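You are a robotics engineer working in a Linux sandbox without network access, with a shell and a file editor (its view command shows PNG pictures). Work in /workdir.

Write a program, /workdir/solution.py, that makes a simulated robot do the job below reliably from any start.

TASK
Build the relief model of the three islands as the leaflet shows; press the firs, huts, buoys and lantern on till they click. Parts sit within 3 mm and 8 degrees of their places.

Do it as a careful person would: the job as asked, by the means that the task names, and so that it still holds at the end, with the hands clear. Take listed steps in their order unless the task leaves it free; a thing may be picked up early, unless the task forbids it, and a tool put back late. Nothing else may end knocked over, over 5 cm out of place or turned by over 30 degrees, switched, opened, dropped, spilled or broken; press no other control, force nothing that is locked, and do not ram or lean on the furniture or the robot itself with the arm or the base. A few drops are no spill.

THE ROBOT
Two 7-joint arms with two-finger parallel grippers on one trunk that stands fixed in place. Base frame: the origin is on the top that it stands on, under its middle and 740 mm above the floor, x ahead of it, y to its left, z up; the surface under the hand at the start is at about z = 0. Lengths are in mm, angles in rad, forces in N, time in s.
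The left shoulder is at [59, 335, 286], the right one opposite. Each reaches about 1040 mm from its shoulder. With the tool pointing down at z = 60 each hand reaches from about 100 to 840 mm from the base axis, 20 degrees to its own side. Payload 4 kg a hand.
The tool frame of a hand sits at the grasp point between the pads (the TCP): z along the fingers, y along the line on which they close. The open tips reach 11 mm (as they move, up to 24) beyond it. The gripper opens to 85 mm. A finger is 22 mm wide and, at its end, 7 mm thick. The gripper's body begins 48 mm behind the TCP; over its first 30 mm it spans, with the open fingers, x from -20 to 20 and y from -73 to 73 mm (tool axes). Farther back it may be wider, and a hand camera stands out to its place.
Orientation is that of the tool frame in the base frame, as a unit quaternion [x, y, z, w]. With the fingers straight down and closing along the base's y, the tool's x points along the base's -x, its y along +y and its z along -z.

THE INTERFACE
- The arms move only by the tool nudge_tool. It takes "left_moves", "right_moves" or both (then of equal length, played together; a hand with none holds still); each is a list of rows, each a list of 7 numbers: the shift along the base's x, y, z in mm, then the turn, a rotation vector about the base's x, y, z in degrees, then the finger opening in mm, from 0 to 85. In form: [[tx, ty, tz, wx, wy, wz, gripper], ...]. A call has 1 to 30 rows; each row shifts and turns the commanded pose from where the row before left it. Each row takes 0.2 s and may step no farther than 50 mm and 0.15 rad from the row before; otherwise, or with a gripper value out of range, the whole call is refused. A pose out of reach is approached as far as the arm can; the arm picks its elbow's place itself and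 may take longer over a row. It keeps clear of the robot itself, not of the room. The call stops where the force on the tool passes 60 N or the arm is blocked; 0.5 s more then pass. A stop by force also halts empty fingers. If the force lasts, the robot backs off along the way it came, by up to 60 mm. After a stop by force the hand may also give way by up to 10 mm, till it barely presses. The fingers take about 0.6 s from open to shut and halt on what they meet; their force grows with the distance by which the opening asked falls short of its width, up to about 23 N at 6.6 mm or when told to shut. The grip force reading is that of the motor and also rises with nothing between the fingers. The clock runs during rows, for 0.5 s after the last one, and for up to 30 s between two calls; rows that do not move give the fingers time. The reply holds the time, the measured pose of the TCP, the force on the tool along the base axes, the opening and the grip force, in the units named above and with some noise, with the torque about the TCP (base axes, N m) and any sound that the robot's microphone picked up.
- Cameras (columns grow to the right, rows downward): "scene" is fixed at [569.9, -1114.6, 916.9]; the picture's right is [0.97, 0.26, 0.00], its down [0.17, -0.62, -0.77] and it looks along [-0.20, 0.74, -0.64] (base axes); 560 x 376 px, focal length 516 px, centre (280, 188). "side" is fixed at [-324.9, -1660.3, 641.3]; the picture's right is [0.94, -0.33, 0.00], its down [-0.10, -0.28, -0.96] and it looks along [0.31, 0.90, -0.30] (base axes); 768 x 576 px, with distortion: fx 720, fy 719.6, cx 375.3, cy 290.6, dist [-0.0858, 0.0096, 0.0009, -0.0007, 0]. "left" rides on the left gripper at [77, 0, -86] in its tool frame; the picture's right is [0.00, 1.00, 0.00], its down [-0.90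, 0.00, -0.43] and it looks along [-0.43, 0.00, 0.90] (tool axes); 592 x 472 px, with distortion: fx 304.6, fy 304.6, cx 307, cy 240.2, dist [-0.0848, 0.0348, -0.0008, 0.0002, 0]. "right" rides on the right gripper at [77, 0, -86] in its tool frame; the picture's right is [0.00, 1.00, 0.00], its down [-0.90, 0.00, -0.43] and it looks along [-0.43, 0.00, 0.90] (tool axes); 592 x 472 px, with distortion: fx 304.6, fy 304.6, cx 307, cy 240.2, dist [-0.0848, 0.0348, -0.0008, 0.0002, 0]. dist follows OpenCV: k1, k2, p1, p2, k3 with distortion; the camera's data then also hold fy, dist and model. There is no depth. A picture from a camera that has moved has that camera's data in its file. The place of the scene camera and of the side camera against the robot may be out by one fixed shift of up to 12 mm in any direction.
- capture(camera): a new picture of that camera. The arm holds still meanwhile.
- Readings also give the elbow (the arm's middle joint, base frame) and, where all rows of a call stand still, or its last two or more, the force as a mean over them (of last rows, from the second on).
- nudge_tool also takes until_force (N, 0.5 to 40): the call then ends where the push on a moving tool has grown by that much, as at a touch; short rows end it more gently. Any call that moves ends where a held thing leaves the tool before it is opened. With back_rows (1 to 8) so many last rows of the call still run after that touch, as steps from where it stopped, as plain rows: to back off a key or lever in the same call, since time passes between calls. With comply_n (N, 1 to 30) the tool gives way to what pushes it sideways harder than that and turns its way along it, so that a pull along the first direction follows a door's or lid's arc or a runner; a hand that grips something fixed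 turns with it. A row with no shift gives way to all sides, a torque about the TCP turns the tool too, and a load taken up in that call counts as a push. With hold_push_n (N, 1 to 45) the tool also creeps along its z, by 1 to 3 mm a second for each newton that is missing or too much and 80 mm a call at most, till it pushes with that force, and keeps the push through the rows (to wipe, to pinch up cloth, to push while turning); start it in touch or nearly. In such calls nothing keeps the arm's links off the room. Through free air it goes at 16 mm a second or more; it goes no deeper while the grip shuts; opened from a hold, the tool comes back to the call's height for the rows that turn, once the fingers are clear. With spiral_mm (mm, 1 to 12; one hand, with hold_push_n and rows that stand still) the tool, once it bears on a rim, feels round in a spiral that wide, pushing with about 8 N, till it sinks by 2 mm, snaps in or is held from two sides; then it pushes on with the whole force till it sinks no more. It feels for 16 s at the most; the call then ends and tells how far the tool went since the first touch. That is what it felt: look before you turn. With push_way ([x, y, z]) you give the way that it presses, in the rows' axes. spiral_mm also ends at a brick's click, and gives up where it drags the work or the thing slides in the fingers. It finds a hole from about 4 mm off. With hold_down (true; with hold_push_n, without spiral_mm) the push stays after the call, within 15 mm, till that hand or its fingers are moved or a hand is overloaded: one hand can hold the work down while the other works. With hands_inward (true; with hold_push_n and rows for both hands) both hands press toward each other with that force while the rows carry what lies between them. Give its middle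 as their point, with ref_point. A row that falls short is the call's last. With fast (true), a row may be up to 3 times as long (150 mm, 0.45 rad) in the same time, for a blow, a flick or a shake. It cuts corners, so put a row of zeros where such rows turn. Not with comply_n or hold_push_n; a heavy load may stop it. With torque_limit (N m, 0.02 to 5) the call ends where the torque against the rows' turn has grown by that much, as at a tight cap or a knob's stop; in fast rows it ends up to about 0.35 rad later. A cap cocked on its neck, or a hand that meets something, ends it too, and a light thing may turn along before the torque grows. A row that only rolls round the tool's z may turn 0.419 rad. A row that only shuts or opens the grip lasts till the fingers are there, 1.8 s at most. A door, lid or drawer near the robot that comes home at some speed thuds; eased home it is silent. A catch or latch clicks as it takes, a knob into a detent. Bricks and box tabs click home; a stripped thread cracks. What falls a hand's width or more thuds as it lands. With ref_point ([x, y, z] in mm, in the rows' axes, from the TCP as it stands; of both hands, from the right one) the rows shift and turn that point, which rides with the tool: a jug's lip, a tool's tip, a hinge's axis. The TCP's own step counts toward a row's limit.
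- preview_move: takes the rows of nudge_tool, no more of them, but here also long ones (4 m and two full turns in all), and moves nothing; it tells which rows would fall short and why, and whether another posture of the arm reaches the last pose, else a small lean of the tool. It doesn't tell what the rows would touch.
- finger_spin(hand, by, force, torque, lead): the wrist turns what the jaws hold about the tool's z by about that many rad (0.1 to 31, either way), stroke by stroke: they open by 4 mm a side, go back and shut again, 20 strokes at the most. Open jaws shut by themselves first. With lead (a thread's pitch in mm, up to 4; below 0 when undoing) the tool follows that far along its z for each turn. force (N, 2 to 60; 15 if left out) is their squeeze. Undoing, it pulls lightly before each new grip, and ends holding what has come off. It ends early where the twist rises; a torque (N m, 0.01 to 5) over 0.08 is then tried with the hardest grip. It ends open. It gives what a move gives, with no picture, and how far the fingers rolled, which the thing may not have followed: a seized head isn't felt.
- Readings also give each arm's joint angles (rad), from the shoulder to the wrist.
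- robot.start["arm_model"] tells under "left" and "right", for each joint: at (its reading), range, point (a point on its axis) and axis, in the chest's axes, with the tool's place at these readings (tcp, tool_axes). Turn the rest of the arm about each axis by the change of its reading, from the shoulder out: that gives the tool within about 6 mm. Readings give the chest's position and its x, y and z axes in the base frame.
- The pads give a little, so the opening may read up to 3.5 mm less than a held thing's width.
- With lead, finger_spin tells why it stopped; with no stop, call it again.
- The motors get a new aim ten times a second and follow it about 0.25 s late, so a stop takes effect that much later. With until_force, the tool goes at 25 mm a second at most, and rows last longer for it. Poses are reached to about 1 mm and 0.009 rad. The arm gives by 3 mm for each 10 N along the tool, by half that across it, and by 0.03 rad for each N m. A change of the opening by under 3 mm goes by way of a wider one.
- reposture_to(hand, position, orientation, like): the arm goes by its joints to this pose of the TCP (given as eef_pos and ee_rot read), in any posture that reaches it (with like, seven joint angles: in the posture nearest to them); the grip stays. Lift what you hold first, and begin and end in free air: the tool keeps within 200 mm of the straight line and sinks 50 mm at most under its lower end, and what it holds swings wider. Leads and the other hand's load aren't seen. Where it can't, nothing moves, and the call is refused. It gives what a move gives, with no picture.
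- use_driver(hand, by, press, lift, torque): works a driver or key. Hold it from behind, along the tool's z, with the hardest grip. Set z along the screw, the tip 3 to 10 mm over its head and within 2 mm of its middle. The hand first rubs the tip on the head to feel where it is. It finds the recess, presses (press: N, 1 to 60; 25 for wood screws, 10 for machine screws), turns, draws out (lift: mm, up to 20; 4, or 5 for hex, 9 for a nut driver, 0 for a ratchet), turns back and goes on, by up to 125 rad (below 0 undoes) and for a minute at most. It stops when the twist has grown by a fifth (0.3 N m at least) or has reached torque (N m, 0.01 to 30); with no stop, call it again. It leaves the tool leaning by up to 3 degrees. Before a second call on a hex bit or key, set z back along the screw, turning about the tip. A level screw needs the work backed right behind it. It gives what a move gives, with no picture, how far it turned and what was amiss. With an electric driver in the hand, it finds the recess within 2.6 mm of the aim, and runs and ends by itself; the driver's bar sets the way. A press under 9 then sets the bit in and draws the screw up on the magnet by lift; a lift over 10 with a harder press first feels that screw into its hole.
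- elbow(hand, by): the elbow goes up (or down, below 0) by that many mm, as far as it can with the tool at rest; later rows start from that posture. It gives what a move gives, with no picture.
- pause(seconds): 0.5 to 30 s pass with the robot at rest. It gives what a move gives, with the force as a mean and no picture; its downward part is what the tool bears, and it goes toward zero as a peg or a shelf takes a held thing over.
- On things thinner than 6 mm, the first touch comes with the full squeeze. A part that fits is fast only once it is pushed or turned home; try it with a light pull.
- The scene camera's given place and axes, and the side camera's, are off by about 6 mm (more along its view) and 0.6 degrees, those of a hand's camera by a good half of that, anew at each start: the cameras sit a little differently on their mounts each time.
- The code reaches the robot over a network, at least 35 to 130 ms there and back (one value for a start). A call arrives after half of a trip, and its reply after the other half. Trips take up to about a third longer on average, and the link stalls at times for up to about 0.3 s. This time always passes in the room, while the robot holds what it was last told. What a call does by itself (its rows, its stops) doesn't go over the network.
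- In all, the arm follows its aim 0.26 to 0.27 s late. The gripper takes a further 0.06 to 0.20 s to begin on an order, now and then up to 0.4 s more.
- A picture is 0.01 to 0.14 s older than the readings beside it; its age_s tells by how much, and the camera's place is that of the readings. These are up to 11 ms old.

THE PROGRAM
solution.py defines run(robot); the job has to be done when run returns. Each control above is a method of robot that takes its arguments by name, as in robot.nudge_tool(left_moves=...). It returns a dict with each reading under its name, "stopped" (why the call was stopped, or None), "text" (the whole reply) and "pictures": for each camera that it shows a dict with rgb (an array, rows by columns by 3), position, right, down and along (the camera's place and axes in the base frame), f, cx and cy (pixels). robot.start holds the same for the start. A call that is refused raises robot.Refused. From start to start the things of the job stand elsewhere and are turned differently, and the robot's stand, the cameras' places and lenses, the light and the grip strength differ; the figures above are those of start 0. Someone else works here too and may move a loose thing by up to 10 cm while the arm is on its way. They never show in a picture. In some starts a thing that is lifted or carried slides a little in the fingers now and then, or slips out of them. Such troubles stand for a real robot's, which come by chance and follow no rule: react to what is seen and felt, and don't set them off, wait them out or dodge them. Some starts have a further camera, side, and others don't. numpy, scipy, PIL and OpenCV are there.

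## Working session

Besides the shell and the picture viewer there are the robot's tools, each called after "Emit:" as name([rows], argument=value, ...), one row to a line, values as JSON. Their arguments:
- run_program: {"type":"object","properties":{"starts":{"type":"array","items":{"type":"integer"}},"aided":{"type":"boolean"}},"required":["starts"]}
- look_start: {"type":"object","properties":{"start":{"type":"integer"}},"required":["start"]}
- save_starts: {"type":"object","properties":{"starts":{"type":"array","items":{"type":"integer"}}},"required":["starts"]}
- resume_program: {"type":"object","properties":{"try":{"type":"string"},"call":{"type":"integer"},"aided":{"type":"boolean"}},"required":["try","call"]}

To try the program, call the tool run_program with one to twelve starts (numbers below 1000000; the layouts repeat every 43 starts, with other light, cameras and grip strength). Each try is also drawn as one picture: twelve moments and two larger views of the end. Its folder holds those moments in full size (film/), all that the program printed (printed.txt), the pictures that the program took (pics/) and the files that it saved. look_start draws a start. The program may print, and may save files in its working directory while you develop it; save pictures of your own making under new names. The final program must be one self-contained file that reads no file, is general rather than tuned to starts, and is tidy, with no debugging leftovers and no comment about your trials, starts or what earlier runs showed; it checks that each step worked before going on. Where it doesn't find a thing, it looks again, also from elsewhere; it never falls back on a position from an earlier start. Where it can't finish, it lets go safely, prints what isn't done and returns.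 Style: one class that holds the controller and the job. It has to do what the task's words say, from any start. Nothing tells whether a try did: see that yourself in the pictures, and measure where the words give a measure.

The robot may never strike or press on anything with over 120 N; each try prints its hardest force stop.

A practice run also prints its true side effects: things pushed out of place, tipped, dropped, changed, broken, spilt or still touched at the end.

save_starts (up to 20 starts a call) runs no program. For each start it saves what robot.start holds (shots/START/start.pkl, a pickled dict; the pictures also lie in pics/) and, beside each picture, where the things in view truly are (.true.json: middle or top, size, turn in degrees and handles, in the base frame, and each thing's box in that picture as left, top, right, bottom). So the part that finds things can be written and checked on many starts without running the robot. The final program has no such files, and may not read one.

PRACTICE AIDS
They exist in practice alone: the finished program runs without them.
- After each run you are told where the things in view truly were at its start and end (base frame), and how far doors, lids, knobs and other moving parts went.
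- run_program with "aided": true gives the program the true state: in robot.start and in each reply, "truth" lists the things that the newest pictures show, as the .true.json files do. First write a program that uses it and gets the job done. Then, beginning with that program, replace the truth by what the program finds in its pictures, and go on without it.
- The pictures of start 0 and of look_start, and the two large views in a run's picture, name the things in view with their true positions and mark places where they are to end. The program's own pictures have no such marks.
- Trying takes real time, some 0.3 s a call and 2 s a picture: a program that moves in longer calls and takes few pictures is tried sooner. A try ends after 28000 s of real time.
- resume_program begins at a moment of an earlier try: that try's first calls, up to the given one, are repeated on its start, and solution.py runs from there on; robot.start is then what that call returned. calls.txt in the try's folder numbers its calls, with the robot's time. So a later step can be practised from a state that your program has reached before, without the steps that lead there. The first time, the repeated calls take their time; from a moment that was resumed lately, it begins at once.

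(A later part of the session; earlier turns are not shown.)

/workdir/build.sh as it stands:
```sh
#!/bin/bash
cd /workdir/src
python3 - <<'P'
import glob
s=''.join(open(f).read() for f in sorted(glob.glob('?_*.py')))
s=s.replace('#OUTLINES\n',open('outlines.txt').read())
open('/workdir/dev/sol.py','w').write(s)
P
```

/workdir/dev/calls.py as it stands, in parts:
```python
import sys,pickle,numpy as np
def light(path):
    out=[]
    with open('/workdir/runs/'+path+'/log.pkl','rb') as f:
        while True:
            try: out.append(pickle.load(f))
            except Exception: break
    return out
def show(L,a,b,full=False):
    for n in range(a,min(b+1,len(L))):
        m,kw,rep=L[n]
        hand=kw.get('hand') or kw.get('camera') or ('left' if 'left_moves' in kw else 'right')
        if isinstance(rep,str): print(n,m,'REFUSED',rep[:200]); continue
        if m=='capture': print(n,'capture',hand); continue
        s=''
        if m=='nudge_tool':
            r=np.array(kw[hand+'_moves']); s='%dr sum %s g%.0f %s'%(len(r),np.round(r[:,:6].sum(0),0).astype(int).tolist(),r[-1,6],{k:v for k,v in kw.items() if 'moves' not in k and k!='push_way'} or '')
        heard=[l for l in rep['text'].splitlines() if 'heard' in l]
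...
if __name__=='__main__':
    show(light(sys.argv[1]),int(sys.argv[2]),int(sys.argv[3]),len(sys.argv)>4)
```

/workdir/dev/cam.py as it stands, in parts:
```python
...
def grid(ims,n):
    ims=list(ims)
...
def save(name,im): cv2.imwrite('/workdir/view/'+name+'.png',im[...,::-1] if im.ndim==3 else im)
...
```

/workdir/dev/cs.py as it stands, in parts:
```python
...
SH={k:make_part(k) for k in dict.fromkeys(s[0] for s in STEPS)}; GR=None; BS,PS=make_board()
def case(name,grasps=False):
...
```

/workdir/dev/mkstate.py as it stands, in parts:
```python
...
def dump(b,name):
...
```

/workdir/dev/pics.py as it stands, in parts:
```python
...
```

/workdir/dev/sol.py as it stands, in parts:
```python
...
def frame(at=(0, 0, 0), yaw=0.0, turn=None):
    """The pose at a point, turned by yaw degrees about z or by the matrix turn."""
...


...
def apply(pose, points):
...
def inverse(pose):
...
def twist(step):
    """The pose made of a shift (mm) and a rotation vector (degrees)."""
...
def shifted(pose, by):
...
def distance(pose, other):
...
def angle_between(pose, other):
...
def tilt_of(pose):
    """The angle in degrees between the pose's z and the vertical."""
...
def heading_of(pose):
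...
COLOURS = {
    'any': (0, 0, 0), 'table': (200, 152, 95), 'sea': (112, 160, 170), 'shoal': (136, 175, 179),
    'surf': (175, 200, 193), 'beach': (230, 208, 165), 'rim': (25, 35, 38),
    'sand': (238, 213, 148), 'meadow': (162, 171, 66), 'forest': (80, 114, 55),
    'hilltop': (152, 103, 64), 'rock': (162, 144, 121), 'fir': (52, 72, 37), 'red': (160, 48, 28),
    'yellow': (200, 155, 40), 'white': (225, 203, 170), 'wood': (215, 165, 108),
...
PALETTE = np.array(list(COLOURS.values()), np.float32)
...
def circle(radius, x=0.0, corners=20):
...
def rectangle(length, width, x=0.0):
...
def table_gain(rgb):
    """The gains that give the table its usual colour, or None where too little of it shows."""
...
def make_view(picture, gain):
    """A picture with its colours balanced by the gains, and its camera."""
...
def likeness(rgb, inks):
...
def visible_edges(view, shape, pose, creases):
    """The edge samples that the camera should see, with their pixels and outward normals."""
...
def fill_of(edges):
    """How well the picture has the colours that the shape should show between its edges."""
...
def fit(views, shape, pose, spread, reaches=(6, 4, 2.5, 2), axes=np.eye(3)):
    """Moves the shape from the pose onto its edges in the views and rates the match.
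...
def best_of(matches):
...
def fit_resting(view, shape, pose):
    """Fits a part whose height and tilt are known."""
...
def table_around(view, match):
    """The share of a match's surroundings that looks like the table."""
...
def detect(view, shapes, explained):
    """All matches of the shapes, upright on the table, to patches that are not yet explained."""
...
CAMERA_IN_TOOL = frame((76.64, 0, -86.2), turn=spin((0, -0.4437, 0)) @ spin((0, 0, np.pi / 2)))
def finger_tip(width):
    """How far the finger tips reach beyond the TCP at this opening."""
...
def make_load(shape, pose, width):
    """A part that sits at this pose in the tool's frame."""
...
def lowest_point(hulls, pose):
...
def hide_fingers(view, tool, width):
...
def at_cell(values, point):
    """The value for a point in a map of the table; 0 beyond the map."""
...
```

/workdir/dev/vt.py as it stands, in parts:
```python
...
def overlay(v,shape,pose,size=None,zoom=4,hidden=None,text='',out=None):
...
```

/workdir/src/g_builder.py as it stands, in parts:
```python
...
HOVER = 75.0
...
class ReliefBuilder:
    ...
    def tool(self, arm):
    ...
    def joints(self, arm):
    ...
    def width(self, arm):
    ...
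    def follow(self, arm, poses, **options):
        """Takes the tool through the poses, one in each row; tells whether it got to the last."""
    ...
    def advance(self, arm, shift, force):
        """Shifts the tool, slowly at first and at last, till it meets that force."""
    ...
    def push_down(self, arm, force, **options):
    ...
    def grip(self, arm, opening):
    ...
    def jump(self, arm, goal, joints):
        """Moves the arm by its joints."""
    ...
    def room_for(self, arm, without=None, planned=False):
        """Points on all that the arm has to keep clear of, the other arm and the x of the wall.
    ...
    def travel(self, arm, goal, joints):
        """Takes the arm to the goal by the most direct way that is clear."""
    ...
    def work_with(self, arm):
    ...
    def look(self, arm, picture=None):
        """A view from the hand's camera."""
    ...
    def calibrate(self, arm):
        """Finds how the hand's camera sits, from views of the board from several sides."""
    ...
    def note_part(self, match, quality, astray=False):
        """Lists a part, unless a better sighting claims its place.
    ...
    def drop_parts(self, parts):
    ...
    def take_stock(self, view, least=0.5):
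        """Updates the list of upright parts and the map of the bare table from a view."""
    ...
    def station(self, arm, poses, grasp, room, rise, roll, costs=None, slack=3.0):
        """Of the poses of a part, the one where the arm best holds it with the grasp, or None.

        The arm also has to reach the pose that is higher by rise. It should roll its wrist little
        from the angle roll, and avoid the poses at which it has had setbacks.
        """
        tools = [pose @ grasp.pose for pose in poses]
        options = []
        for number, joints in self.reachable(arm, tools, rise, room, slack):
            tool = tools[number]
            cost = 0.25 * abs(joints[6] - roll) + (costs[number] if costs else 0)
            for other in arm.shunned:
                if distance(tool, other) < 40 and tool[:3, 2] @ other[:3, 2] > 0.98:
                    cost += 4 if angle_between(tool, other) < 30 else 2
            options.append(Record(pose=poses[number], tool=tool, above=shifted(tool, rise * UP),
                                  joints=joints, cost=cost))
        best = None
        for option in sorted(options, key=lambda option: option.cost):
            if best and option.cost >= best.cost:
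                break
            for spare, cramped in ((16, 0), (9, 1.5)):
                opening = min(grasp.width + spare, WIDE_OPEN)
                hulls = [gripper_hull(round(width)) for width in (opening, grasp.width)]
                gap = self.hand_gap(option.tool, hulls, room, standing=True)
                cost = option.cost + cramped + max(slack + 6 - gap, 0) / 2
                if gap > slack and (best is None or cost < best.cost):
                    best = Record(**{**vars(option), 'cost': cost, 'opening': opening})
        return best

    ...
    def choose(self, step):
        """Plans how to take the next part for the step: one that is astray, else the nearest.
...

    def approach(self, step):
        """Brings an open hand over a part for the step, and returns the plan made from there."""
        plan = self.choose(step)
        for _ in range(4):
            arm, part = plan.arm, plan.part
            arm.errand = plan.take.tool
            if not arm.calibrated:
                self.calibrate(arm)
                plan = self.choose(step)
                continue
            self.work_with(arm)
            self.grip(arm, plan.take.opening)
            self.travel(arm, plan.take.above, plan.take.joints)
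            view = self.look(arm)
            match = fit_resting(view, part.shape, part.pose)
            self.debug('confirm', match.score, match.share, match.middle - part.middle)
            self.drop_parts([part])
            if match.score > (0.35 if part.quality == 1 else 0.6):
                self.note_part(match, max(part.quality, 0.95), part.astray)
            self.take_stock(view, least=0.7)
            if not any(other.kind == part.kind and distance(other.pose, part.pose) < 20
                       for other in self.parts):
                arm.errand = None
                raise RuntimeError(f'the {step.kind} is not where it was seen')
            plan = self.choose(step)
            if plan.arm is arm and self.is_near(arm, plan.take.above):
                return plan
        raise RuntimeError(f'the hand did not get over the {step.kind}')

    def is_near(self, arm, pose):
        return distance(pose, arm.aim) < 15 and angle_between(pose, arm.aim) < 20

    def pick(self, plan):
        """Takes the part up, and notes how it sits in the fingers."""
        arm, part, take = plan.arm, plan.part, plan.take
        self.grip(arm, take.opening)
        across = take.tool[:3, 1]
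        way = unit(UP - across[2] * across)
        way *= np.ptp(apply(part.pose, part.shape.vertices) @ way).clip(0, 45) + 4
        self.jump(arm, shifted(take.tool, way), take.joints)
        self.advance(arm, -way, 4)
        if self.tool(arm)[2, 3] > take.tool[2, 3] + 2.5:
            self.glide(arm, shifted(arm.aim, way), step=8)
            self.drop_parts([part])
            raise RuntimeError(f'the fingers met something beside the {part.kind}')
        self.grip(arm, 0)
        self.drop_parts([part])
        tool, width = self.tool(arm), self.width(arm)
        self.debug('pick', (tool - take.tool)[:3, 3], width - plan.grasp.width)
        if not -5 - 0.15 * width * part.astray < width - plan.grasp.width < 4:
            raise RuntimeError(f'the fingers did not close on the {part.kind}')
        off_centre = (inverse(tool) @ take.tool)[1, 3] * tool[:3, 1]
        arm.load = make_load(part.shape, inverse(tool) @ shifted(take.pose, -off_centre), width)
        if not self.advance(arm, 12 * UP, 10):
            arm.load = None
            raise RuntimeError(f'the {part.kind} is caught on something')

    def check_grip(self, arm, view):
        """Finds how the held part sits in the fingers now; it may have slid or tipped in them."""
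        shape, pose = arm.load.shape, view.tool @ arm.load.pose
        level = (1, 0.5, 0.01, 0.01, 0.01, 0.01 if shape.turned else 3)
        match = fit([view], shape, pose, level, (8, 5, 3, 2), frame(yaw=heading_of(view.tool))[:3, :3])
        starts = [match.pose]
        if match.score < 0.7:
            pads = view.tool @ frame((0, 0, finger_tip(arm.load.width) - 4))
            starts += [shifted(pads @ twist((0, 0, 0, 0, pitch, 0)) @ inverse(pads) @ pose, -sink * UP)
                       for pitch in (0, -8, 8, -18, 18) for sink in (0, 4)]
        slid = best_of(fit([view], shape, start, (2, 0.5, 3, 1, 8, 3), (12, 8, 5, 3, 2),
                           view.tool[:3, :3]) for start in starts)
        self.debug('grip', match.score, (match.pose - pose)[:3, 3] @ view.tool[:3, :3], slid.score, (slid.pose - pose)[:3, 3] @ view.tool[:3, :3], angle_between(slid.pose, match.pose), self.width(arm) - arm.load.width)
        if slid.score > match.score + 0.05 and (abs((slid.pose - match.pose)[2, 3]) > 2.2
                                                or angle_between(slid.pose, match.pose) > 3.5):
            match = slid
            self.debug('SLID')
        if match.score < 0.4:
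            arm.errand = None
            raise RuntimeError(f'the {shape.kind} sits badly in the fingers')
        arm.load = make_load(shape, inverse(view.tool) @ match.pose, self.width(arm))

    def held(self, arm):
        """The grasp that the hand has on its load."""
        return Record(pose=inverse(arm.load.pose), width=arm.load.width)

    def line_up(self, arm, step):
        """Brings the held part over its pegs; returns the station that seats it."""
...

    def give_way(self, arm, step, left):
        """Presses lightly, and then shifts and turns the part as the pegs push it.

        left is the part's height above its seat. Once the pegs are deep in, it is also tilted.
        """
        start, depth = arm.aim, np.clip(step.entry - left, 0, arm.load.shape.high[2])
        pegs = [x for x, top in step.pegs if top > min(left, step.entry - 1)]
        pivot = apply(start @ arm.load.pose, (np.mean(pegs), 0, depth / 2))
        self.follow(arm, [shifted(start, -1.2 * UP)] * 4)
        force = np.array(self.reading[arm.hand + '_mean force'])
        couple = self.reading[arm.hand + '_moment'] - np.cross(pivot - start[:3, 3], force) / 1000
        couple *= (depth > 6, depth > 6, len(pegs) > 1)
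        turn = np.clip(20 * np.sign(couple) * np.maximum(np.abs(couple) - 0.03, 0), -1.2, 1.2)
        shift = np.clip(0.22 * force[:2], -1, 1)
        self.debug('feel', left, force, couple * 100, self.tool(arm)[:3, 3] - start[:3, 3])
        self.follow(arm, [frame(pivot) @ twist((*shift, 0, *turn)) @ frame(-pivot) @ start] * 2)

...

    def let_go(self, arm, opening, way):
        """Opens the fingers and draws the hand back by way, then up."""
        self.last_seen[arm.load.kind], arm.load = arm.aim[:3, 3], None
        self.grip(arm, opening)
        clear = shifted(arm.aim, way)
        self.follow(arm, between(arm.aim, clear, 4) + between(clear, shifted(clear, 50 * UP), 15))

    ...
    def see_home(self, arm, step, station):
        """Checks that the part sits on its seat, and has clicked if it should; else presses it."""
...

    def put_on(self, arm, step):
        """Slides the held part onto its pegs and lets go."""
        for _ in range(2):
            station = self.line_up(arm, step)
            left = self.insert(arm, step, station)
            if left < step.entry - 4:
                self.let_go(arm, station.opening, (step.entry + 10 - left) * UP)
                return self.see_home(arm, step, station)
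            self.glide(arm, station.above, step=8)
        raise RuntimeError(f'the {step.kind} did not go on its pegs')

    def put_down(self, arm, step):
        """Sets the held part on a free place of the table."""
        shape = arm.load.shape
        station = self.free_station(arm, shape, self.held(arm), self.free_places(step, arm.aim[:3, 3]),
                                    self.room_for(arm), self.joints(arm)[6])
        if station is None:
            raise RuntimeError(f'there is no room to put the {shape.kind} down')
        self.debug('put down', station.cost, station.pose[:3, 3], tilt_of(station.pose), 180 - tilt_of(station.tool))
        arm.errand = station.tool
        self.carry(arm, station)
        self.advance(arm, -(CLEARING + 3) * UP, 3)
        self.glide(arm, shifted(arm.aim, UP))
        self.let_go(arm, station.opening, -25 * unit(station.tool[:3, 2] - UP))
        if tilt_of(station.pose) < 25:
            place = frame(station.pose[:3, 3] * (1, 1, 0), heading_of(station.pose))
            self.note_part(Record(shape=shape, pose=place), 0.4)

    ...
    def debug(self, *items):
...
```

View /workdir/view/a.png

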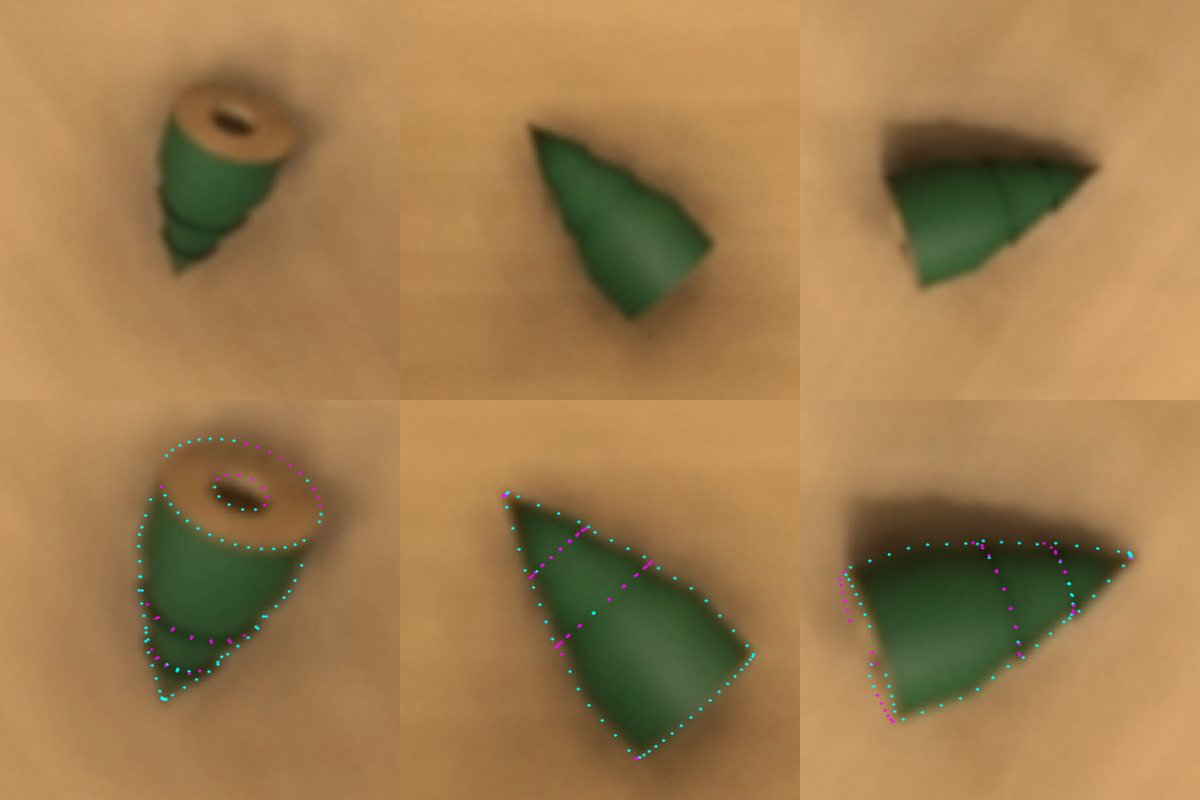

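```bash
cd /workdir; python3 - <<'E'
import re
p='src/g_builder.py'; s=open(p).read()
def rep(a,b,cnt=1):
    global s
    assert s.count(a)==cnt,(s.count(a),a)
    s=s.replace(a,b)
def block(start,end,new):
    global s
    i=s.index(start); j=s.index(end,i); s=s[:i]+new+s[j:]

block('    def approach(self, step):','    def is_near(self',
'''    def confirm(self, part, view):
        """The part as a close view shows it; it may have been moved since it was last seen."""
        match = fit_resting(view, part.shape, part.pose)
        self.debug('confirm', match.score, match.share, match.middle - part.middle, part.quality)
        stayed = part.quality > 0.5 and distance(match.pose, part.pose) < 4
        self.drop_parts([part])
        if match.score > (0.3 if part.astray else 0.42 if stayed else 0.6):
            self.note_part(match, max(part.quality, 0.95), part.astray)
        self.take_stock(view, least=0.7)
        for found in self.parts:
            if found.kind == part.kind and distance(found.pose, part.pose) < 20:
                return found
        self.working.errand = None
        raise RuntimeError(f'the {part.kind} is not where it was seen')

    def approach(self, step):
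        """Brings an open hand over a part for the step; returns the plan, checked from there."""
        for _ in range(4):
            plan = self.choose(step)
            arm, part, pose = plan.arm, plan.part, plan.take.pose
            arm.errand = plan.take.tool
            if not arm.calibrated:
                self.calibrate(arm)
                continue
            self.work_with(arm)
            self.grip(arm, plan.take.opening)
            self.travel(arm, plan.take.above, plan.take.joints)
            plan.part = found = self.confirm(part, self.look(arm))
            upright = found.shape.turned and not found.astray
            pose = frame(found.pose[:3, 3], heading_of(pose)) if upright else found.pose
            plan.take = self.station(arm, [pose], plan.grasp, self.room_for(arm, found), HOVER,
                                     self.joints(arm)[6], slack=1.5)
            if plan.take and found.astray == part.astray and self.is_near(arm, plan.take.above):
                return plan
        raise RuntimeError(f'the hand did not get over the {step.kind}')

''')

rep('''        if not self.advance(arm, 12 * UP, 10):
            arm.load = None
            raise RuntimeError(f'the {part.kind} is caught on something')
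''','''        self.lift(arm)

    def pegs_at(self, arm):
        """Points on the pegs that the load is close to, and may hang on."""
        pegs = apply(self.board, self.peg_shape.skin)
        load = apply(arm.aim @ arm.load.pose, arm.load.shape.skin)
        return pegs[cKDTree(load[:, :2]).query(pegs[:, :2])[0] < 12]

    def lift(self, arm):
        """Lifts the load gently off the ground and off any peg, to which it gives way."""
        pegs = self.pegs_at(arm)
        foot = lowest_point([arm.load.hull], arm.aim)
        top = arm.aim[2, 3] + max(pegs[:, 2].max(initial=0) + 6 - foot, 12)
        for _ in range(10):
            if (self.advance(arm, (top - arm.aim[2, 3]) * UP, 4 if len(pegs) else 10)
                    or arm.aim[2, 3] > top - 2):
                return
            if not len(pegs):
                break
            middle = apply(arm.aim @ arm.load.pose, arm.load.shape.middle)
            self.give_way(arm, pegs[np.linalg.norm(pegs - middle, axis=1).argmin()], UP, (1, 1, 1))
        load, arm.load = arm.load, None
        self.last_seen[load.kind] = arm.aim[:3, 3]
        raise RuntimeError(f'the {load.kind} is caught on something')
''')

block('    def check_grip(self','    def held(self',
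'''    def check_grip(self, arm, view):
        """Finds how the held part sits in the fingers now; it may have slid or tipped in them."""
        shape, pose = arm.load.shape, view.tool @ arm.load.pose
        match = fit([view], shape, pose, (1, 0.5, 0.01, 0.01, 0.01, 0.01 if shape.turned else 3),
                    (8, 5, 3, 2), frame(yaw=heading_of(view.tool))[:3, :3])
        starts = [match.pose]
        if match.score < 0.7:
            pads = view.tool @ frame((0, 0, finger_tip(arm.load.width) - 4))
            starts += [pads @ twist((x, 0, z, 0, pitch, 0)) @ inverse(pads) @ pose
                       for x in (0, -6, 6) for z in (0, 4) for pitch in (0, -12, 12)]
        slid = best_of(fit([view], shape, start, (2, 0.5, 3, 1, 8, 3), (12, 8, 5, 3, 2),
                           view.tool[:3, :3]) for start in starts)
        self.debug('grip', match.score, (match.pose - pose)[:3, 3] @ view.tool[:3, :3], slid.score, (slid.pose - pose)[:3, 3] @ view.tool[:3, :3], angle_between(slid.pose, match.pose), self.width(arm) - arm.load.width)
        differs = (distance(slid.pose, match.pose) > 2.5
                   or angle_between(slid.pose, match.pose) > (3.5 if shape.turned else 1.5))
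        if slid.score > match.score + (0.05 if differs else 0.15):
            match = slid
            self.debug('SLID')
        if match.score < 0.4:
            arm.errand = None
            raise RuntimeError(f'the {shape.kind} sits badly in the fingers')
        arm.load = make_load(shape, inverse(view.tool) @ match.pose, self.width(arm))

''')

block('    def give_way(self','    def let_go(self',
'''    def give_way(self, arm, pivot, way, axes):
        """Bears lightly along the way, then shifts and turns the load as the pegs push it.

        It turns about the pivot, and only about those of the base's axes that are marked.
        """
        start = arm.aim
        self.follow(arm, [shifted(start, 2 * way)] * 4)
        force = np.array(self.reading[arm.hand + '_mean force'])
        couple = self.reading[arm.hand + '_moment'] - np.cross(pivot - start[:3, 3], force) / 1000
        turn = np.clip(20 * np.sign(couple) * np.maximum(np.abs(couple) - 0.03, 0), -1.2, 1.2)
        yielding = twist((*np.clip(0.22 * force[:2], -1, 1), 0, *(turn * axes)))
        self.debug('feel', force, couple * 100, axes, self.tool(arm)[:3, 3] - start[:3, 3])
        self.follow(arm, [frame(pivot) @ yielding @ frame(-pivot) @ start] * 2)

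    def insert(self, arm, step, seated, joints):
        """Slides the held part down its pegs; returns how far the tool stays above seated."""
        def left():
            return self.tool(arm)[2, 3] - seated[2, 3]

        self.jump(arm, shifted(seated, (step.entry + 8) * UP), joints)
        self.sounds = ''
        self.advance(arm, -12.5 * UP, 3)
        for number, force in enumerate((4, 4, 5, 5, 5, 6, 6, 6, 7, 8, 9, 10)):
            if left() > step.entry + 2 or number > 1 and left() > step.entry - 1.5:
                break
            depth = np.clip(step.entry - left(), 0, arm.load.shape.high[2])
            pegs = [x for x, top in step.pegs if top > min(left(), step.entry - 1)]
            pivot = apply(arm.aim @ arm.load.pose, (np.mean(pegs), 0, depth / 2))
            self.give_way(arm, pivot, -UP, (depth > 6, depth > 6, len(pegs) > 1))
            pressing = step.clicks and left() < step.entry - 3
            self.advance(arm, -max(left() + 4, 2) * UP, max(force, 8 * pressing))
            self.debug('low', left(), (self.tool(arm) - seated)[:2, 3], np.array(self.reading[arm.hand + '_ft_force']), self.sounds)
            if left() < 1.5 or 'snap' in self.sounds or number > 1 and left() < 3.5:
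                break
        if step.clicks and 'snap' not in self.sounds and left() < 3.5:
            self.push_down(arm, 12)
            self.debug('push', self.tool(arm)[:3, 3] - seated[:3, 3], self.sounds)
        return left()

''')

block('    def put_on(self','    def put_down(self',
'''    def put_on(self, arm, step):
        """Slides the held part onto its pegs and lets go; where it misses, it looks again."""
        for offset in (0, 0, 1.5, -1.5):
            station = self.line_up(arm, step)
            seated = shifted(station.tool, offset * np.cross(station.tool[:3, 1], UP))
            left = self.insert(arm, step, seated, station.joints)
            if left < step.entry - 4:
                self.let_go(arm, station.opening, (step.entry + 10 - left) * UP)
                return self.see_home(arm, step, station)
            self.lift(arm)
        raise RuntimeError(f'the {step.kind} did not go on its pegs')

''')
rep('''            self.advance(arm, 12 * UP, 10)
            self.put_down(arm, step)''','''            self.lift(arm)
            self.put_down(arm, step)''')
open(p,'w').write(s)
E
grep -n -B3 -A25 "STEP fir" runs/014_start1/trace.txt | head -120; cat dev/old014/h?.log
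```

```text
149-    seen 0.72 1.00 [-0.2  0.3 -1.8]
150-    STEP tower 1912.90 449
151-    STEP lantern 1912.90 449
152:    STEP fir 1912.90 449
153-    confirm 0.91 1.00 [0.3 0.3 0. ]
154-    plan left True 2.48 [ 0.   0.  26.3] 0.00 0.00 [ 401.9 -242.7   18.7] 0.95
155-    pick [ 0.3 -0.4 -1.3] -1.10
156-    INJECT [398.8 -40.6  96. ]
157-Setback: the fir left the fingers. 1938.7 459
158-    board 0.85 0.46 [-0.   0.2] 0.02
159-    examine [441.  -85.7  18. ] 0.58 1.00 [436.4 -91.   25.9] 105.11
160-    confirm 0.76 1.00 [0.2 0.2 0. ]
161-    plan left False 7.75 [ -7.6 -19.8  18.7] 15.00 90.11 [436.6 -90.8  25.9] 1.00
162-    pick [ 1.1 -0.1  0.6] -0.08
163-    put down 4.52 [ 359.8 -350.6    3.6] 20.00 69.95
164-    confirm 0.93 1.00 [0.1 0.7 0. ]
165-    plan right True 2.03 [ 0.   0.  26.3] 0.00 0.00 [ 359.9 -349.9   18.7] 0.95
166-    pick [ 0.2 -0.1  0.5] -0.40
167-    grip 0.90 [-0.7  0.4  0. ] 0.92 [-0.3  0.3 -0.5] 0.58 0.00
168-    board 0.83 0.35 [-0.  -0.6] -0.06
169-    low -0.21 [ 0.4 -0.4] [-0.4 -0.7  0. ] heard: snap
170-    board 0.84 0.38 [-0.1  0.1] -0.02
171-    seen 0.91 1.00 [0.2 0.1 0.6]
172:    STEP fir 2127.60 504
173-    confirm 0.93 1.00 [ 1.1 -1.1  0. ]
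174-    plan right True 3.17 [-3.7  0.  28.3] 15.00 15.00 [189.7 282.3  18.7] 0.95
175-    pick [ 0.9 -0.2  0.8] -0.50
176-    INJECT [365.6  95.4 104.5]
177-Setback: the fir left the fingers. 2157.6 513
178-    board 0.91 0.20 [0.3 0.6] 0.02
179-    confirm 0.93 1.00 [-0.4 -0.4  0. ]
180-    plan right True 1.39 [ 0.   0.  26.3] 0.00 0.00 [342.6 139.5  18.7] 0.95
181-    pick [ 0.9 -0.2  0.2] -0.60
182-    grip 0.75 [-0.7  0.1 -0. ] 0.87 [-0.3  0.5 -0.8] 1.18 0.00
183-    board 0.83 0.35 [-0.4 -0.2] 0.01
184-    low -0.21 [0.7 0.6] [-0.7 -0.5  6.8] heard: snap
185-    board 0.87 0.39 [-0.1 -0.2] -0.03
186-    seen 0.85 1.00 [ 0.  -0.   1.7]
187:    STEP fir 2194.90 532
188-    confirm 0.93 1.00 [0.1 0.5 0. ]
189-    plan right True 1.19 [ 0.   0.  26.3] 0.00 0.00 [ 532.  -408.2   18.7] 0.95
190-    pick [ 0.   0.6 -0.3] -0.10
191-    INJECT [476.9 -71.   64.4]
192-Setback: the fir left the fingers. 2224.3 542
193-    confirm 0.94 1.00 [-0.3  0.4  0. ]
194-    plan right True 1.18 [ 0.   0.  26.3] 0.00 0.00 [ 496.7 -117.8   18.7] 0.95
195-Setback: the fingers met something beside the fir. 2244.2 553
196-    confirm 0.96 1.00 [-0.1 -0.3  0. ]
197-    plan left True 1.20 [ 0.   0.  26.3] 0.00 0.00 [ 496.7 -118.4   18.7] 0.95
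198-Setback: the fingers met something beside the fir. 2277.4 567
199-    confirm 0.94 1.00 [ 0.  -0.3  0. ]
200-    plan left True 2.83 [-3.7  0.  28.3] 15.00 15.00 [ 496.7 -118.5   18.7] 0.95
201-Setback: the fingers met something beside the fir. 2298.8 577
202-    confirm 0.90 1.00 [-0.1  0.1  0. ]
203-    plan left True 2.94 [ 3.7  0.  28.3] 15.00 15.00 [ 496.6 -118.1   18.7] 0.95
204-Setback: the fingers met something beside the fir. 2317.1 586
205-    confirm 0.95 1.00 [-0.1 -0.4  0. ]
206-    plan left True 3.03 [-3.7  0.  28.3] 15.00 15.00 [ 496.5 -118.4   18.7] 0.95
207-Setback: the fingers met something beside the fir. 2340.3 596
208-    confirm 0.88 1.00 [-0.1  0.   0. ]
209-    plan left True 3.04 [ 3.7  0.  28.3] 15.00 15.00 [ 496.7 -117.9   18.7] 0.95
210-Setback: the fingers met something beside the fir. 2360.2 606
211-    confirm 0.93 1.00 [-0.4  0.4  0. ]
212-    plan left True 3.30 [ 0.   0.  26.3] 0.00 0.00 [ 496.6 -118.1   18.7] 0.95
Setback: the round rock is not on its pegs. 403.4 137
Setback: the fingers did not close on the long forest. 591.4 180
Setback: the long forest left the fingers. 630.2 193
Setback: the long hilltop is not on its pegs. 720.0 228
Setback: the tower sits badly in the fingers. 938.9 288
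Setback: the fir left the fingers. 1163.7 369
Setback: the fir was not found. 1363.7 440
Setback: the fir was not found. 1583.7 516
Setback: the red buoy sits badly in the fingers. 1767.2 590
Setback: the red buoy is not where it was seen. 1798.6 599
Not done: ['fir']
6 done 675
```

```bash
cd /workdir/dev; python3 calls.py 014_start1 543 567 f | cut -c1-330; python3 pics.py 014_start1 543-567
```

```text
543 2225.5 r nudge 2r sum [0, 0, 0, 0, 0, 0] g9  -> [475.8, -72.6, 66.1] F [-0.2, 0.2, 0.4] w 9.8 
544 2229.3 r nudge 16r sum [0, 0, 45, 0, 0, 0] g9 {'until_force': 10} -> [477.0, -71.3, 110.9] F [-0.6, -0.2, -0.6] w 9.8 
545 2231.0 r nudge 2r sum [0, 0, 0, 0, 0, 0] g85  -> [476.9, -71.3, 110.7] F [-0.1, 0.2, -0.4] w 85.1 
546 2232.7 r repos  -> [483.6, -58.9, 228.4] F [0.2, -0.8, 0.1] w 85.1 
547 capture right
548 2235.2 r nudge 2r sum [0, 0, 0, 0, 0, 0] g37  -> [483.6, -59.0, 227.5] F [0.0, -0.4, -0.6] w 36.7 
549 2237.1 r repos  -> [497.1, -118.0, 101.5] F [0.0, -0.5, 1.0] w 36.7 
550 capture right
551 2239.0 r repos  -> [497.1, -117.6, 67.4] F [0.2, 0.4, -0.6] w 36.7 
552 2242.4 r nudge 15r sum [0, 0, -41, 0, 0, 0] g37 {'until_force': 4} -> [496.5, -117.7, 33.8] F [-0.6, -0.6, 1.4] w 36.7 stopped in row 14 (right hand): the force on the tool changed by as much as was asked; the commanded pose now lies on the row's line, as far along as the tool got
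553 2244.2 r nudge 6r sum [0, 0, 41, 0, 0, 0] g37  -> [496.6, -117.8, 73.6] F [-0.7, -0.7, -0.2] w 36.7 
554 2247.3 r nudge 13r sum [0, 0, 33, 0, 0, 0] g37 {'until_force': 10} -> [496.0, -118.0, 107.8] F [0.2, 0.5, -0.5] w 36.7 
555 2249.0 r nudge 2r sum [0, 0, 0, 0, 0, 0] g85  -> [496.1, -118.0, 107.6] F [0.1, -0.9, 0.2] w 85.3 
556 2250.8 r repos  -> [503.7, -105.4, 227.8] F [0.6, -0.9, 0.4] w 85.3 
557 capture right
558 2256.3 r repos  -> [425.0, -554.4, 291.1] F [-0.3, 0.8, -0.6] w 85.3 
559 2259.6 r repos  -> [61.3, -681.9, 339.0] F [0.1, 0.1, 0.2] w 85.3 
560 2261.5 l repos  -> [64.5, 682.4, 339.2] F [-0.5, -0.3, -0.4] w 36.9 
561 2265.4 l repos  -> [505.3, 507.6, 273.9] F [0.6, 0.6, 0.7] w 36.9 
562 2269.2 l repos  -> [468.7, -89.4, 167.0] F [0.6, -0.3, 0.0] w 36.9 
563 2270.3 l repos  -> [497.5, -118.7, 100.8] F [0.1, -0.4, 0.3] w 36.9 
564 capture left
565 2272.2 l repos  -> [496.9, -118.3, 67.3] F [0.4, 0.2, 0.2] w 36.9 
566 2275.7 l nudge 15r sum [0, 0, -41, 0, 0, 0] g37 {'until_force': 4} -> [497.0, -119.2, 33.8] F [0.0, -1.5, 0.8] w 36.9 stopped in row 15 (left hand): the force on the tool changed by as much as was asked; the commanded pose now lies on the row's line, as far along as the tool got
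567 2277.4 l nudge 6r sum [0, 0, 41, 0, 0, 0] g37  -> [497.1, -118.3, 74.5] F [0.2, -0.6, 0.0] w 36.9 
```

View /workdir/view/a.png

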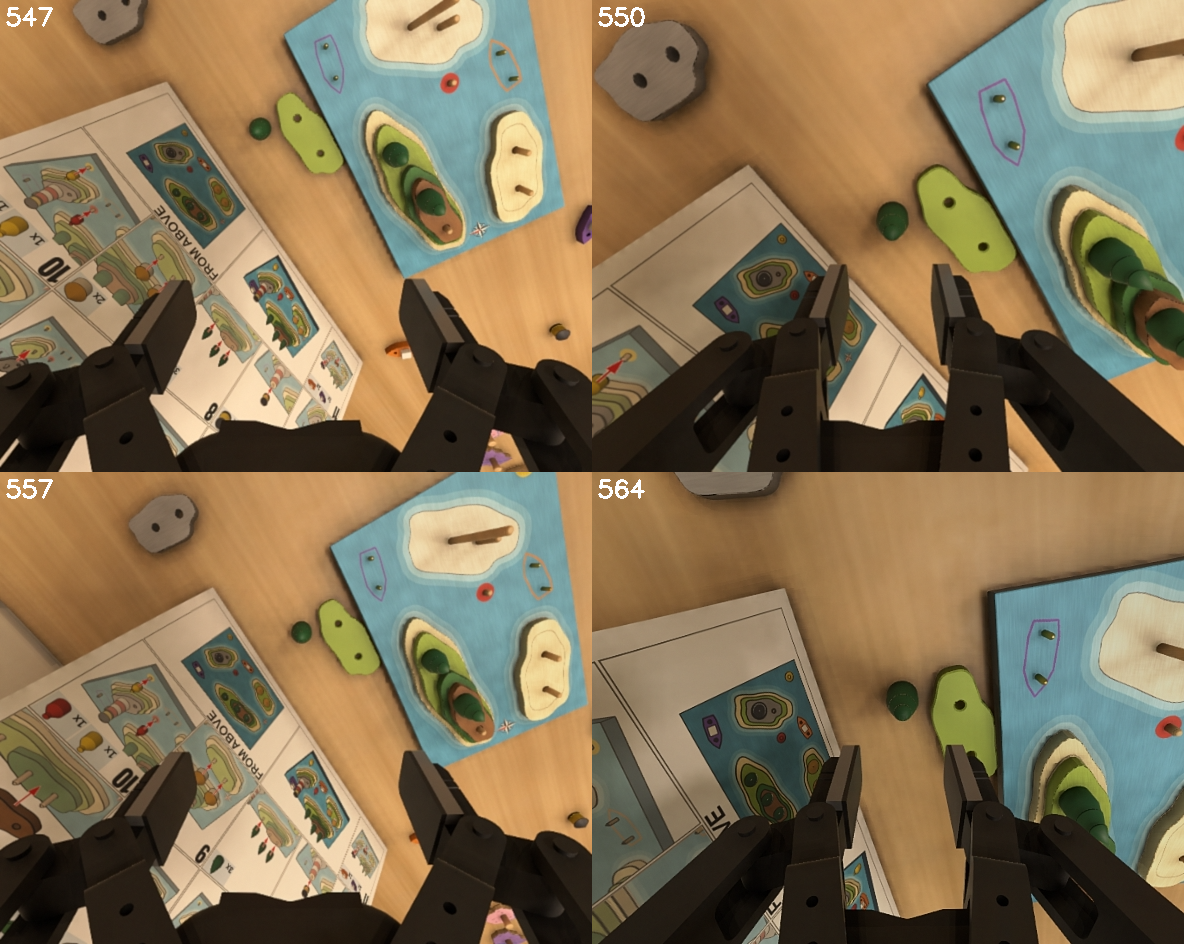

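```bash
cd /workdir; python3 - <<'E'
p='src/g_builder.py'; s=open(p).read()
def rep(a,b,cnt=1):
    global s
    assert s.count(a)==cnt,(s.count(a),a)
    s=s.replace(a,b)
rep('''                if distance(tool, other) < 40 and tool[:3, 2] @ other[:3, 2] > 0.98:
                    cost += 4 if angle_between(tool, other) < 30 else 2
''','''                if distance(tool, other) < 40:
                    cost += (1 + 2 * (abs(tool[:3, 1] @ other[:3, 1]) > 0.8)
                             + 2 * (angle_between(tool, other) < 12))
''')
open(p,'w').write(s)
E
./build.sh; ls dev/cases | sed 's/_[0-9]*.pkl//' | sort | uniq -c
```

```text
      8 014_0_choose
      4 014_0_locate
      5 014_0_stray
      3 014_3_choose
      3 014_3_locate
      5 014_3_stray
      6 014_6_choose
      7 014_6_locate
      7 014_6_stray
      1 trace0.txt
      1 trace3.txt
      1 trace6.txt
```

```bash
cd /workdir/dev; cat > col1.py <<'E'
# colour samples per ink from matches in the logs
from cs import *
from calls import light
import itertools
out=[]
for run in ['014_start%d'%i for i in range(8)]:
    L=light(run); gains={'left':[],'right':[]}; k=0
    for n,(m,kw,rep) in enumerate(L):
        if m!='capture': continue
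        h=kw['camera']; p=dict(rep['pictures'][h]); p['rgb']=cv2.imdecode(p['rgb'],1)
        g=table_gain(p['rgb'])
        if g is not None: gains[h].append(g)
        if rep[h+'_grip_force']>3 or not gains[h]: continue
        k+=1
        if rep[h+'_width']>84 and k%4: continue
        u=np.median(gains[h],0); e=1 if g is None else np.clip((g/u).mean(),.87,1.15)
        v=make_view(p,u*e); hide_fingers(v,v.pose@inverse(CAMERA_IN_TOOL),np.clip(rep[h+'_width'],0,85))
        sol.SIGHT=330.
        for mt in detect(v,list(SH.values()),v.hidden):
            if mt.score>.45 and mt.share>.8 and table_around(v,mt)>.5:
                d=mt.edges.drawn; core=(cv2.erode(d,None)==cv2.dilate(d,None))&(d>1)&(v.hidden==0)
                out.append(dict(run=run,n=n,kind=mt.shape.kind,score=mt.score,pose=mt.pose,gain=u*e,fill=fill_of(mt.edges),px={i-1:v.image[core&(d==i)][::1+(core&(d==i)).sum()//150] for i in np.unique(d[core])}))
    print(run,len(out),flush=True)
pickle.dump(out,open('col1.pkl','wb'))
E
time python3 col1.py
```

```text
Traceback (most recent call last):
  File "/workdir/dev/col1.py", line 13, in <module>
    if rep[h+'_grip_force']>3 or not gains[h]: continue
       ~~~^^^^^^^^^^^^^^^^^
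KeyError: 'right_grip_force'

real	0m3.380s
user	0m1.159s
sys	0m0.511s
```

```bash
cd /workdir/dev; sed -i "s/        if m!='capture': continue/        if isinstance(rep,str): continue\n        if m!='capture': rd=rep; continue/; s/rep\[h+'_/rd[h+'_/g" col1.py; time python3 col1.py
```

```text
014_start0 161
014_start1 321
014_start2 430
014_start3 531
014_start4 626
014_start5 713
014_start6 817
014_start7 962
real	6m24.015s
user	4m9.944s
sys	0m1.518s
```

```bash
cd /workdir/dev; cat > col2.py <<'E'
from cs import *
D=pickle.load(open('col1.pkl','rb')); names=list(COLOURS)
import collections
by=collections.defaultdict(list)
for d in D: by[d['kind']].append(d)
for k,v in by.items(): print('%-14s n=%3d score %s fill %s'%(k,len(v),np.percentile([d['score'] for d in v],[5,25,50,90]),np.percentile([d['fill'] for d in v],[5,25,50,90])))
ims=[]
for ink in range(len(names)):
    px=[d['px'][ink] for d in D if ink in d['px'] and d['score']>.55]
    if not px: continue
    P=np.vstack(px); l=np.log(P+1); br=l.mean(1)
    row=[]
    for c in (0,2):
        im=np.full((150,190,3),255,np.uint8); pal=np.log(PALETTE[ink]+1)
        f=lambda l:np.c_[(l.mean(1)-pal.mean())*100+130,75-((l[:,c]-l[:,1])-(pal[c]-pal[1]))*150]
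        lk=likeness(P,ink)
        for (x,y),q in zip(f(l)[::max(len(P)//2500,1)],lk[::max(len(P)//2500,1)]):
            if 0<=x<190 and 0<=y<150: im[int(y),int(x)]=(0,0,0) if q>.5 else (255,0,0)
        cv2.circle(im,(130,75),3,(0,160,255),-1); cv2.putText(im,names[ink]+' '+'r b'[c],(2,12),0,.45,(0,0,255),1); cv2.rectangle(im,(0,0),(189,149),(128,128,128)); ims.append(im)
save('a',grid(ims,6))
E
python3 col2.py
```

```text
long meadow    n= 31 score [0.58 0.7  0.8  0.89] fill [0.98 0.99 1.   1.  ]
fir            n=150 score [0.58 0.83 0.89 0.93] fill [0.86 0.9  0.93 0.96]
long sand      n= 14 score [0.52 0.68 0.72 0.92] fill [0.98 1.   1.   1.  ]
round rock     n= 44 score [0.48 0.71 0.78 0.92] fill [0.99 0.99 1.   1.  ]
red buoy       n= 42 score [0.48 0.77 0.83 0.91] fill [0.84 0.89 0.92 0.95]
long hilltop   n= 34 score [0.48 0.59 0.75 0.88] fill [0.97 0.98 1.   1.  ]
oval sand      n= 14 score [0.47 0.52 0.66 0.81] fill [1. 1. 1. 1.]
hut            n=110 score [0.6  0.71 0.77 0.84] fill [0.97 0.98 0.99 1.  ]
round sand     n= 15 score [0.46 0.5  0.82 0.92] fill [0.92 0.99 1.   1.  ]
lantern        n= 32 score [0.74 0.83 0.91 0.95] fill [0.92 0.95 0.97 0.99]
yellow buoy    n= 29 score [0.59 0.87 0.91 0.95] fill [0.93 0.98 0.99 0.99]
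tower          n= 23 score [0.67 0.77 0.83 0.93] fill [0.96 0.97 0.98 1.  ]
orange boat    n=181 score [0.48 0.57 0.7  0.84] fill [0.87 0.91 0.93 0.98]
oval meadow    n= 52 score [0.45 0.48 0.53 0.82] fill [0.93 0.95 0.97 1.  ]
long forest    n= 53 score [0.5  0.62 0.81 0.9 ] fill [0.87 0.94 0.97 0.99]
round meadow   n= 31 score [0.47 0.55 0.66 0.9 ] fill [0.93 0.98 0.99 1.  ]
purple boat    n=107 score [0.48 0.53 0.69 0.85] fill [0.86 0.89 0.92 0.98]
```

View /workdir/view/a.png

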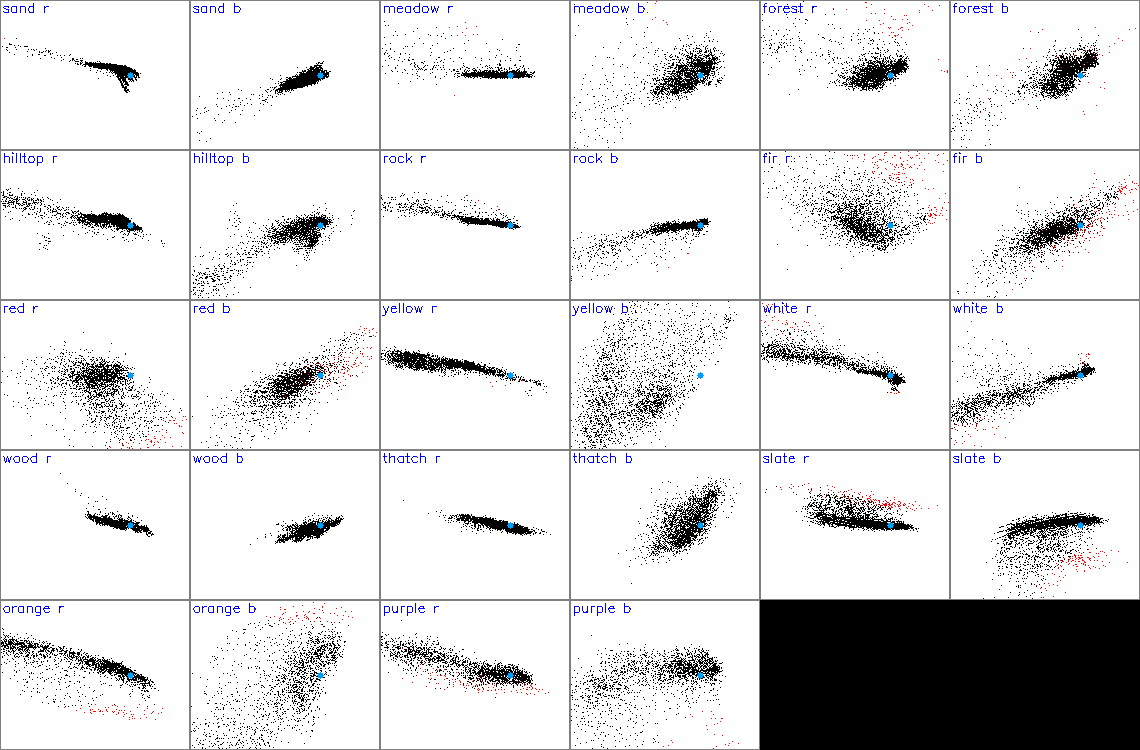

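```bash
cd /workdir/dev; cat > loc1.py <<'E'
from cs import *
ims=[]
for f in sorted(glob.glob('cases/*locate*.pkl')):
    if len(sys.argv)>1 and not any(a in f for a in sys.argv[1:]): continue
    b,d=case(f); sh=SH[d.kind]
    m=fit(d.views,sh,d.pose,(5,5,5,15,15,15),(3,2,2))
    fills=[fill_of(visible_edges(v,sh,m.pose,True)) for v in d.views]
    print(f[6:-4],d.kind,d.spot.round(),'old %.2f new %.2f'%(d.score,m.score),np.round(fills,2),m.middle.round(),round(tilt_of(m.pose)),'bare %.2f'%at_cell(ndimage.uniform_filter(b.bare.astype(float),5),d.spot))
    ims+=[overlay(v,sh,m.pose,out=165,text=f[10:-4].replace('locate_','')) for v in (d.views*2)[:3]]
ims+=[ims[0]*0]*(-len(ims)%9)
save('a',grid(ims,9))
E
python3 loc1.py; cat old014/h?.log | grep done
```

```text
014_0_locate_0058 long sand [ 376. -311.   18.] old 0.91 new 0.91 [1. 1. 1.] [ 377. -304.   22.] 18 bare 1.00
014_0_locate_0151 round sand [ 324. -194.   18.] old 0.87 new 0.87 [0.98 0.99 1.  ] [ 311. -197.   24.] 0 bare 1.00
014_0_locate_0197 long meadow [400. -95.  18.] old 0.88 new 0.88 [0.98 0.99 0.99] [401. -90.  17.] 31 bare 1.00
014_0_locate_0263 oval meadow [293. -78.  18.] old 0.77 new 0.77 [0.99 0.98 1.  ] [291. -78.  35.] 142 bare 1.00
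014_0_locate_0280 oval meadow [286. -75.  18.] old 0.81 new 0.81 [0.99 0.99 0.99] [292. -77.  35.] 142 bare 1.00
014_3_locate_0202 long forest [133. -25.  18.] old 0.82 new 0.82 [0.97 0.94 0.98] [131. -20.   6.] 176 bare 1.00
014_3_locate_0357 fir [ 543. -441.   18.] old 0.43 new 0.42 [0.9  0.84 0.83] [ 537. -440.   26.] 24 bare 1.00
014_3_locate_0376 fir [ 329. -322.   18.] old 0.21 new 0.20 [0.49 0.47 0.39] [ 333. -307.   46.] 10 bare 1.00
014_3_locate_0432 fir [260. 295.  18.] old 0.02 new 0.02 [0.06 0.1  0.09] [265. 290.  11.] 28 bare 0.60
014_3_locate_0456 fir [ 543. -441.   18.] old 0.48 new 0.49 [0.74 0.92 0.79] [ 539. -444.   22.] 22 bare 1.00
014_3_locate_0470 fir [ 544. -441.   18.] old 0.44 new 0.51 [0.85 0.78 0.92] [ 542. -435.    9.] 98 bare 1.00
014_3_locate_0484 fir [ 328. -330.   18.] old 0.19 new 0.18 [0.47 0.46 0.15] [ 342. -336.   79.] 48 bare 1.00
014_3_locate_0546 fir [263. 301.  18.] old 0.02 new 0.02 [0.04 0.11 0.11] [269. 295.  13.] 13 bare 0.52
014_3_locate_0583 hut [254. 347.  18.] old 0.25 new 0.25 [0.97 0.71 0.83] [267. 387.   8.] 42 bare 1.00
014_3_locate_0645 hut [251. 304.  18.] old 0.25 new 0.25 [0.85 0.96 0.66] [336. 315.  13.] 39 bare 0.32
014_3_locate_0651 hut [338. 310.  18.] old 0.33 new 0.34 [0.74 0.87 0.85] [363. 313.  10.] 24 bare 0.08
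014_3_locate_0657 hut [273. 409.  18.] old 0.31 new 0.31 [0.93 0.71 0.95] [246. 407.  10.] 19 bare 0.48
014_3_locate_0698 hut [248. 346.  18.] old 0.20 new 0.20 [0.97 0.9  0.73] [272. 401.  10.] 32 bare 1.00
014_3_locate_0729 hut [ 605. -436.   18.] old 0.31 new 0.21 [0.75 0.72 0.74] [ 651. -423.   40.] 125 bare 0.80
014_3_locate_0738 hut [ 653. -447.   18.] old 0.16 new 0.06 [0.44 0.53 0.49] [ 620. -426.   42.] 128 bare 1.00
014_3_locate_0778 hut [252. 304.  18.] old 0.21 new 0.21 [0.94 0.89 0.67] [339. 316.  11.] 16 bare 0.32
014_3_locate_0784 hut [339. 309.  18.] old 0.31 new 0.32 [0.74 0.86 0.85] [362. 313.  10.] 23 bare 0.08
014_3_locate_0790 hut [226. 376.  18.] old 0.33 new 0.33 [0.93 0.78 0.95] [245. 406.   5.] 16 bare 0.88
014_3_locate_0796 hut [272. 409.  18.] old 0.33 new 0.31 [0.95 0.94 0.7 ] [246. 407.   9.] 21 bare 0.36
014_3_locate_0837 hut [341. 301.  18.] old 0.35 new 0.35 [0.91 0.75 0.93] [362. 312.   9.] 18 bare 0.08
014_3_locate_0873 hut [253. 373.  18.] old 0.27 new 0.26 [0.94 0.87 0.96] [244. 373.   7.] 13 bare 0.36
014_3_locate_0879 hut [286. 408.  18.] old 0.28 new 0.29 [0.87 0.98 0.88] [272. 405.   7.] 20 bare 0.80
014_3_locate_0931 red buoy [ 474. -355.   18.] old 0.68 new 0.70 [0.84 0.98 0.99] [ 476. -356.    9.] 88 bare 1.00
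014_6_locate_0148 round rock [ 316. -186.   18.] old 0.75 new 0.74 [1.   0.99 0.99] [ 290. -177.   38.] 29 bare 1.00
014_6_locate_0237 long hilltop [372. -45.  18.] old 0.58 new 0.58 [0.99 0.97 0.97] [377. -52.  58.] 3 bare 1.00
014_6_locate_0380 fir [ 381. -480.   18.] old 0.41 new 0.55 [0.93 0.86 0.86] [ 379. -485.    9.] 107 bare 1.00
014_6_locate_0430 fir [262. 395.  18.] old 0.02 new 0.02 [0.09 0.09 0.08] [269. 405.  16.] 6 bare 0.00
014_6_locate_0457 fir [ 382. -480.   18.] old 0.42 new 0.56 [0.86 0.94 0.87] [ 379. -485.    8.] 107 bare 1.00
014_6_locate_0506 fir [261. 395.  18.] old 0.02 new 0.02 [0.11 0.07 0.07] [268. 408.  16.] 18 bare -0.00
014_6_locate_0608 red buoy [ 406. -314.   18.] old 0.57 new 0.77 [0.95 0.97 0.96] [ 406. -313.    7.] 112 bare 1.00
Not done: ['fir']
6 done 675
```

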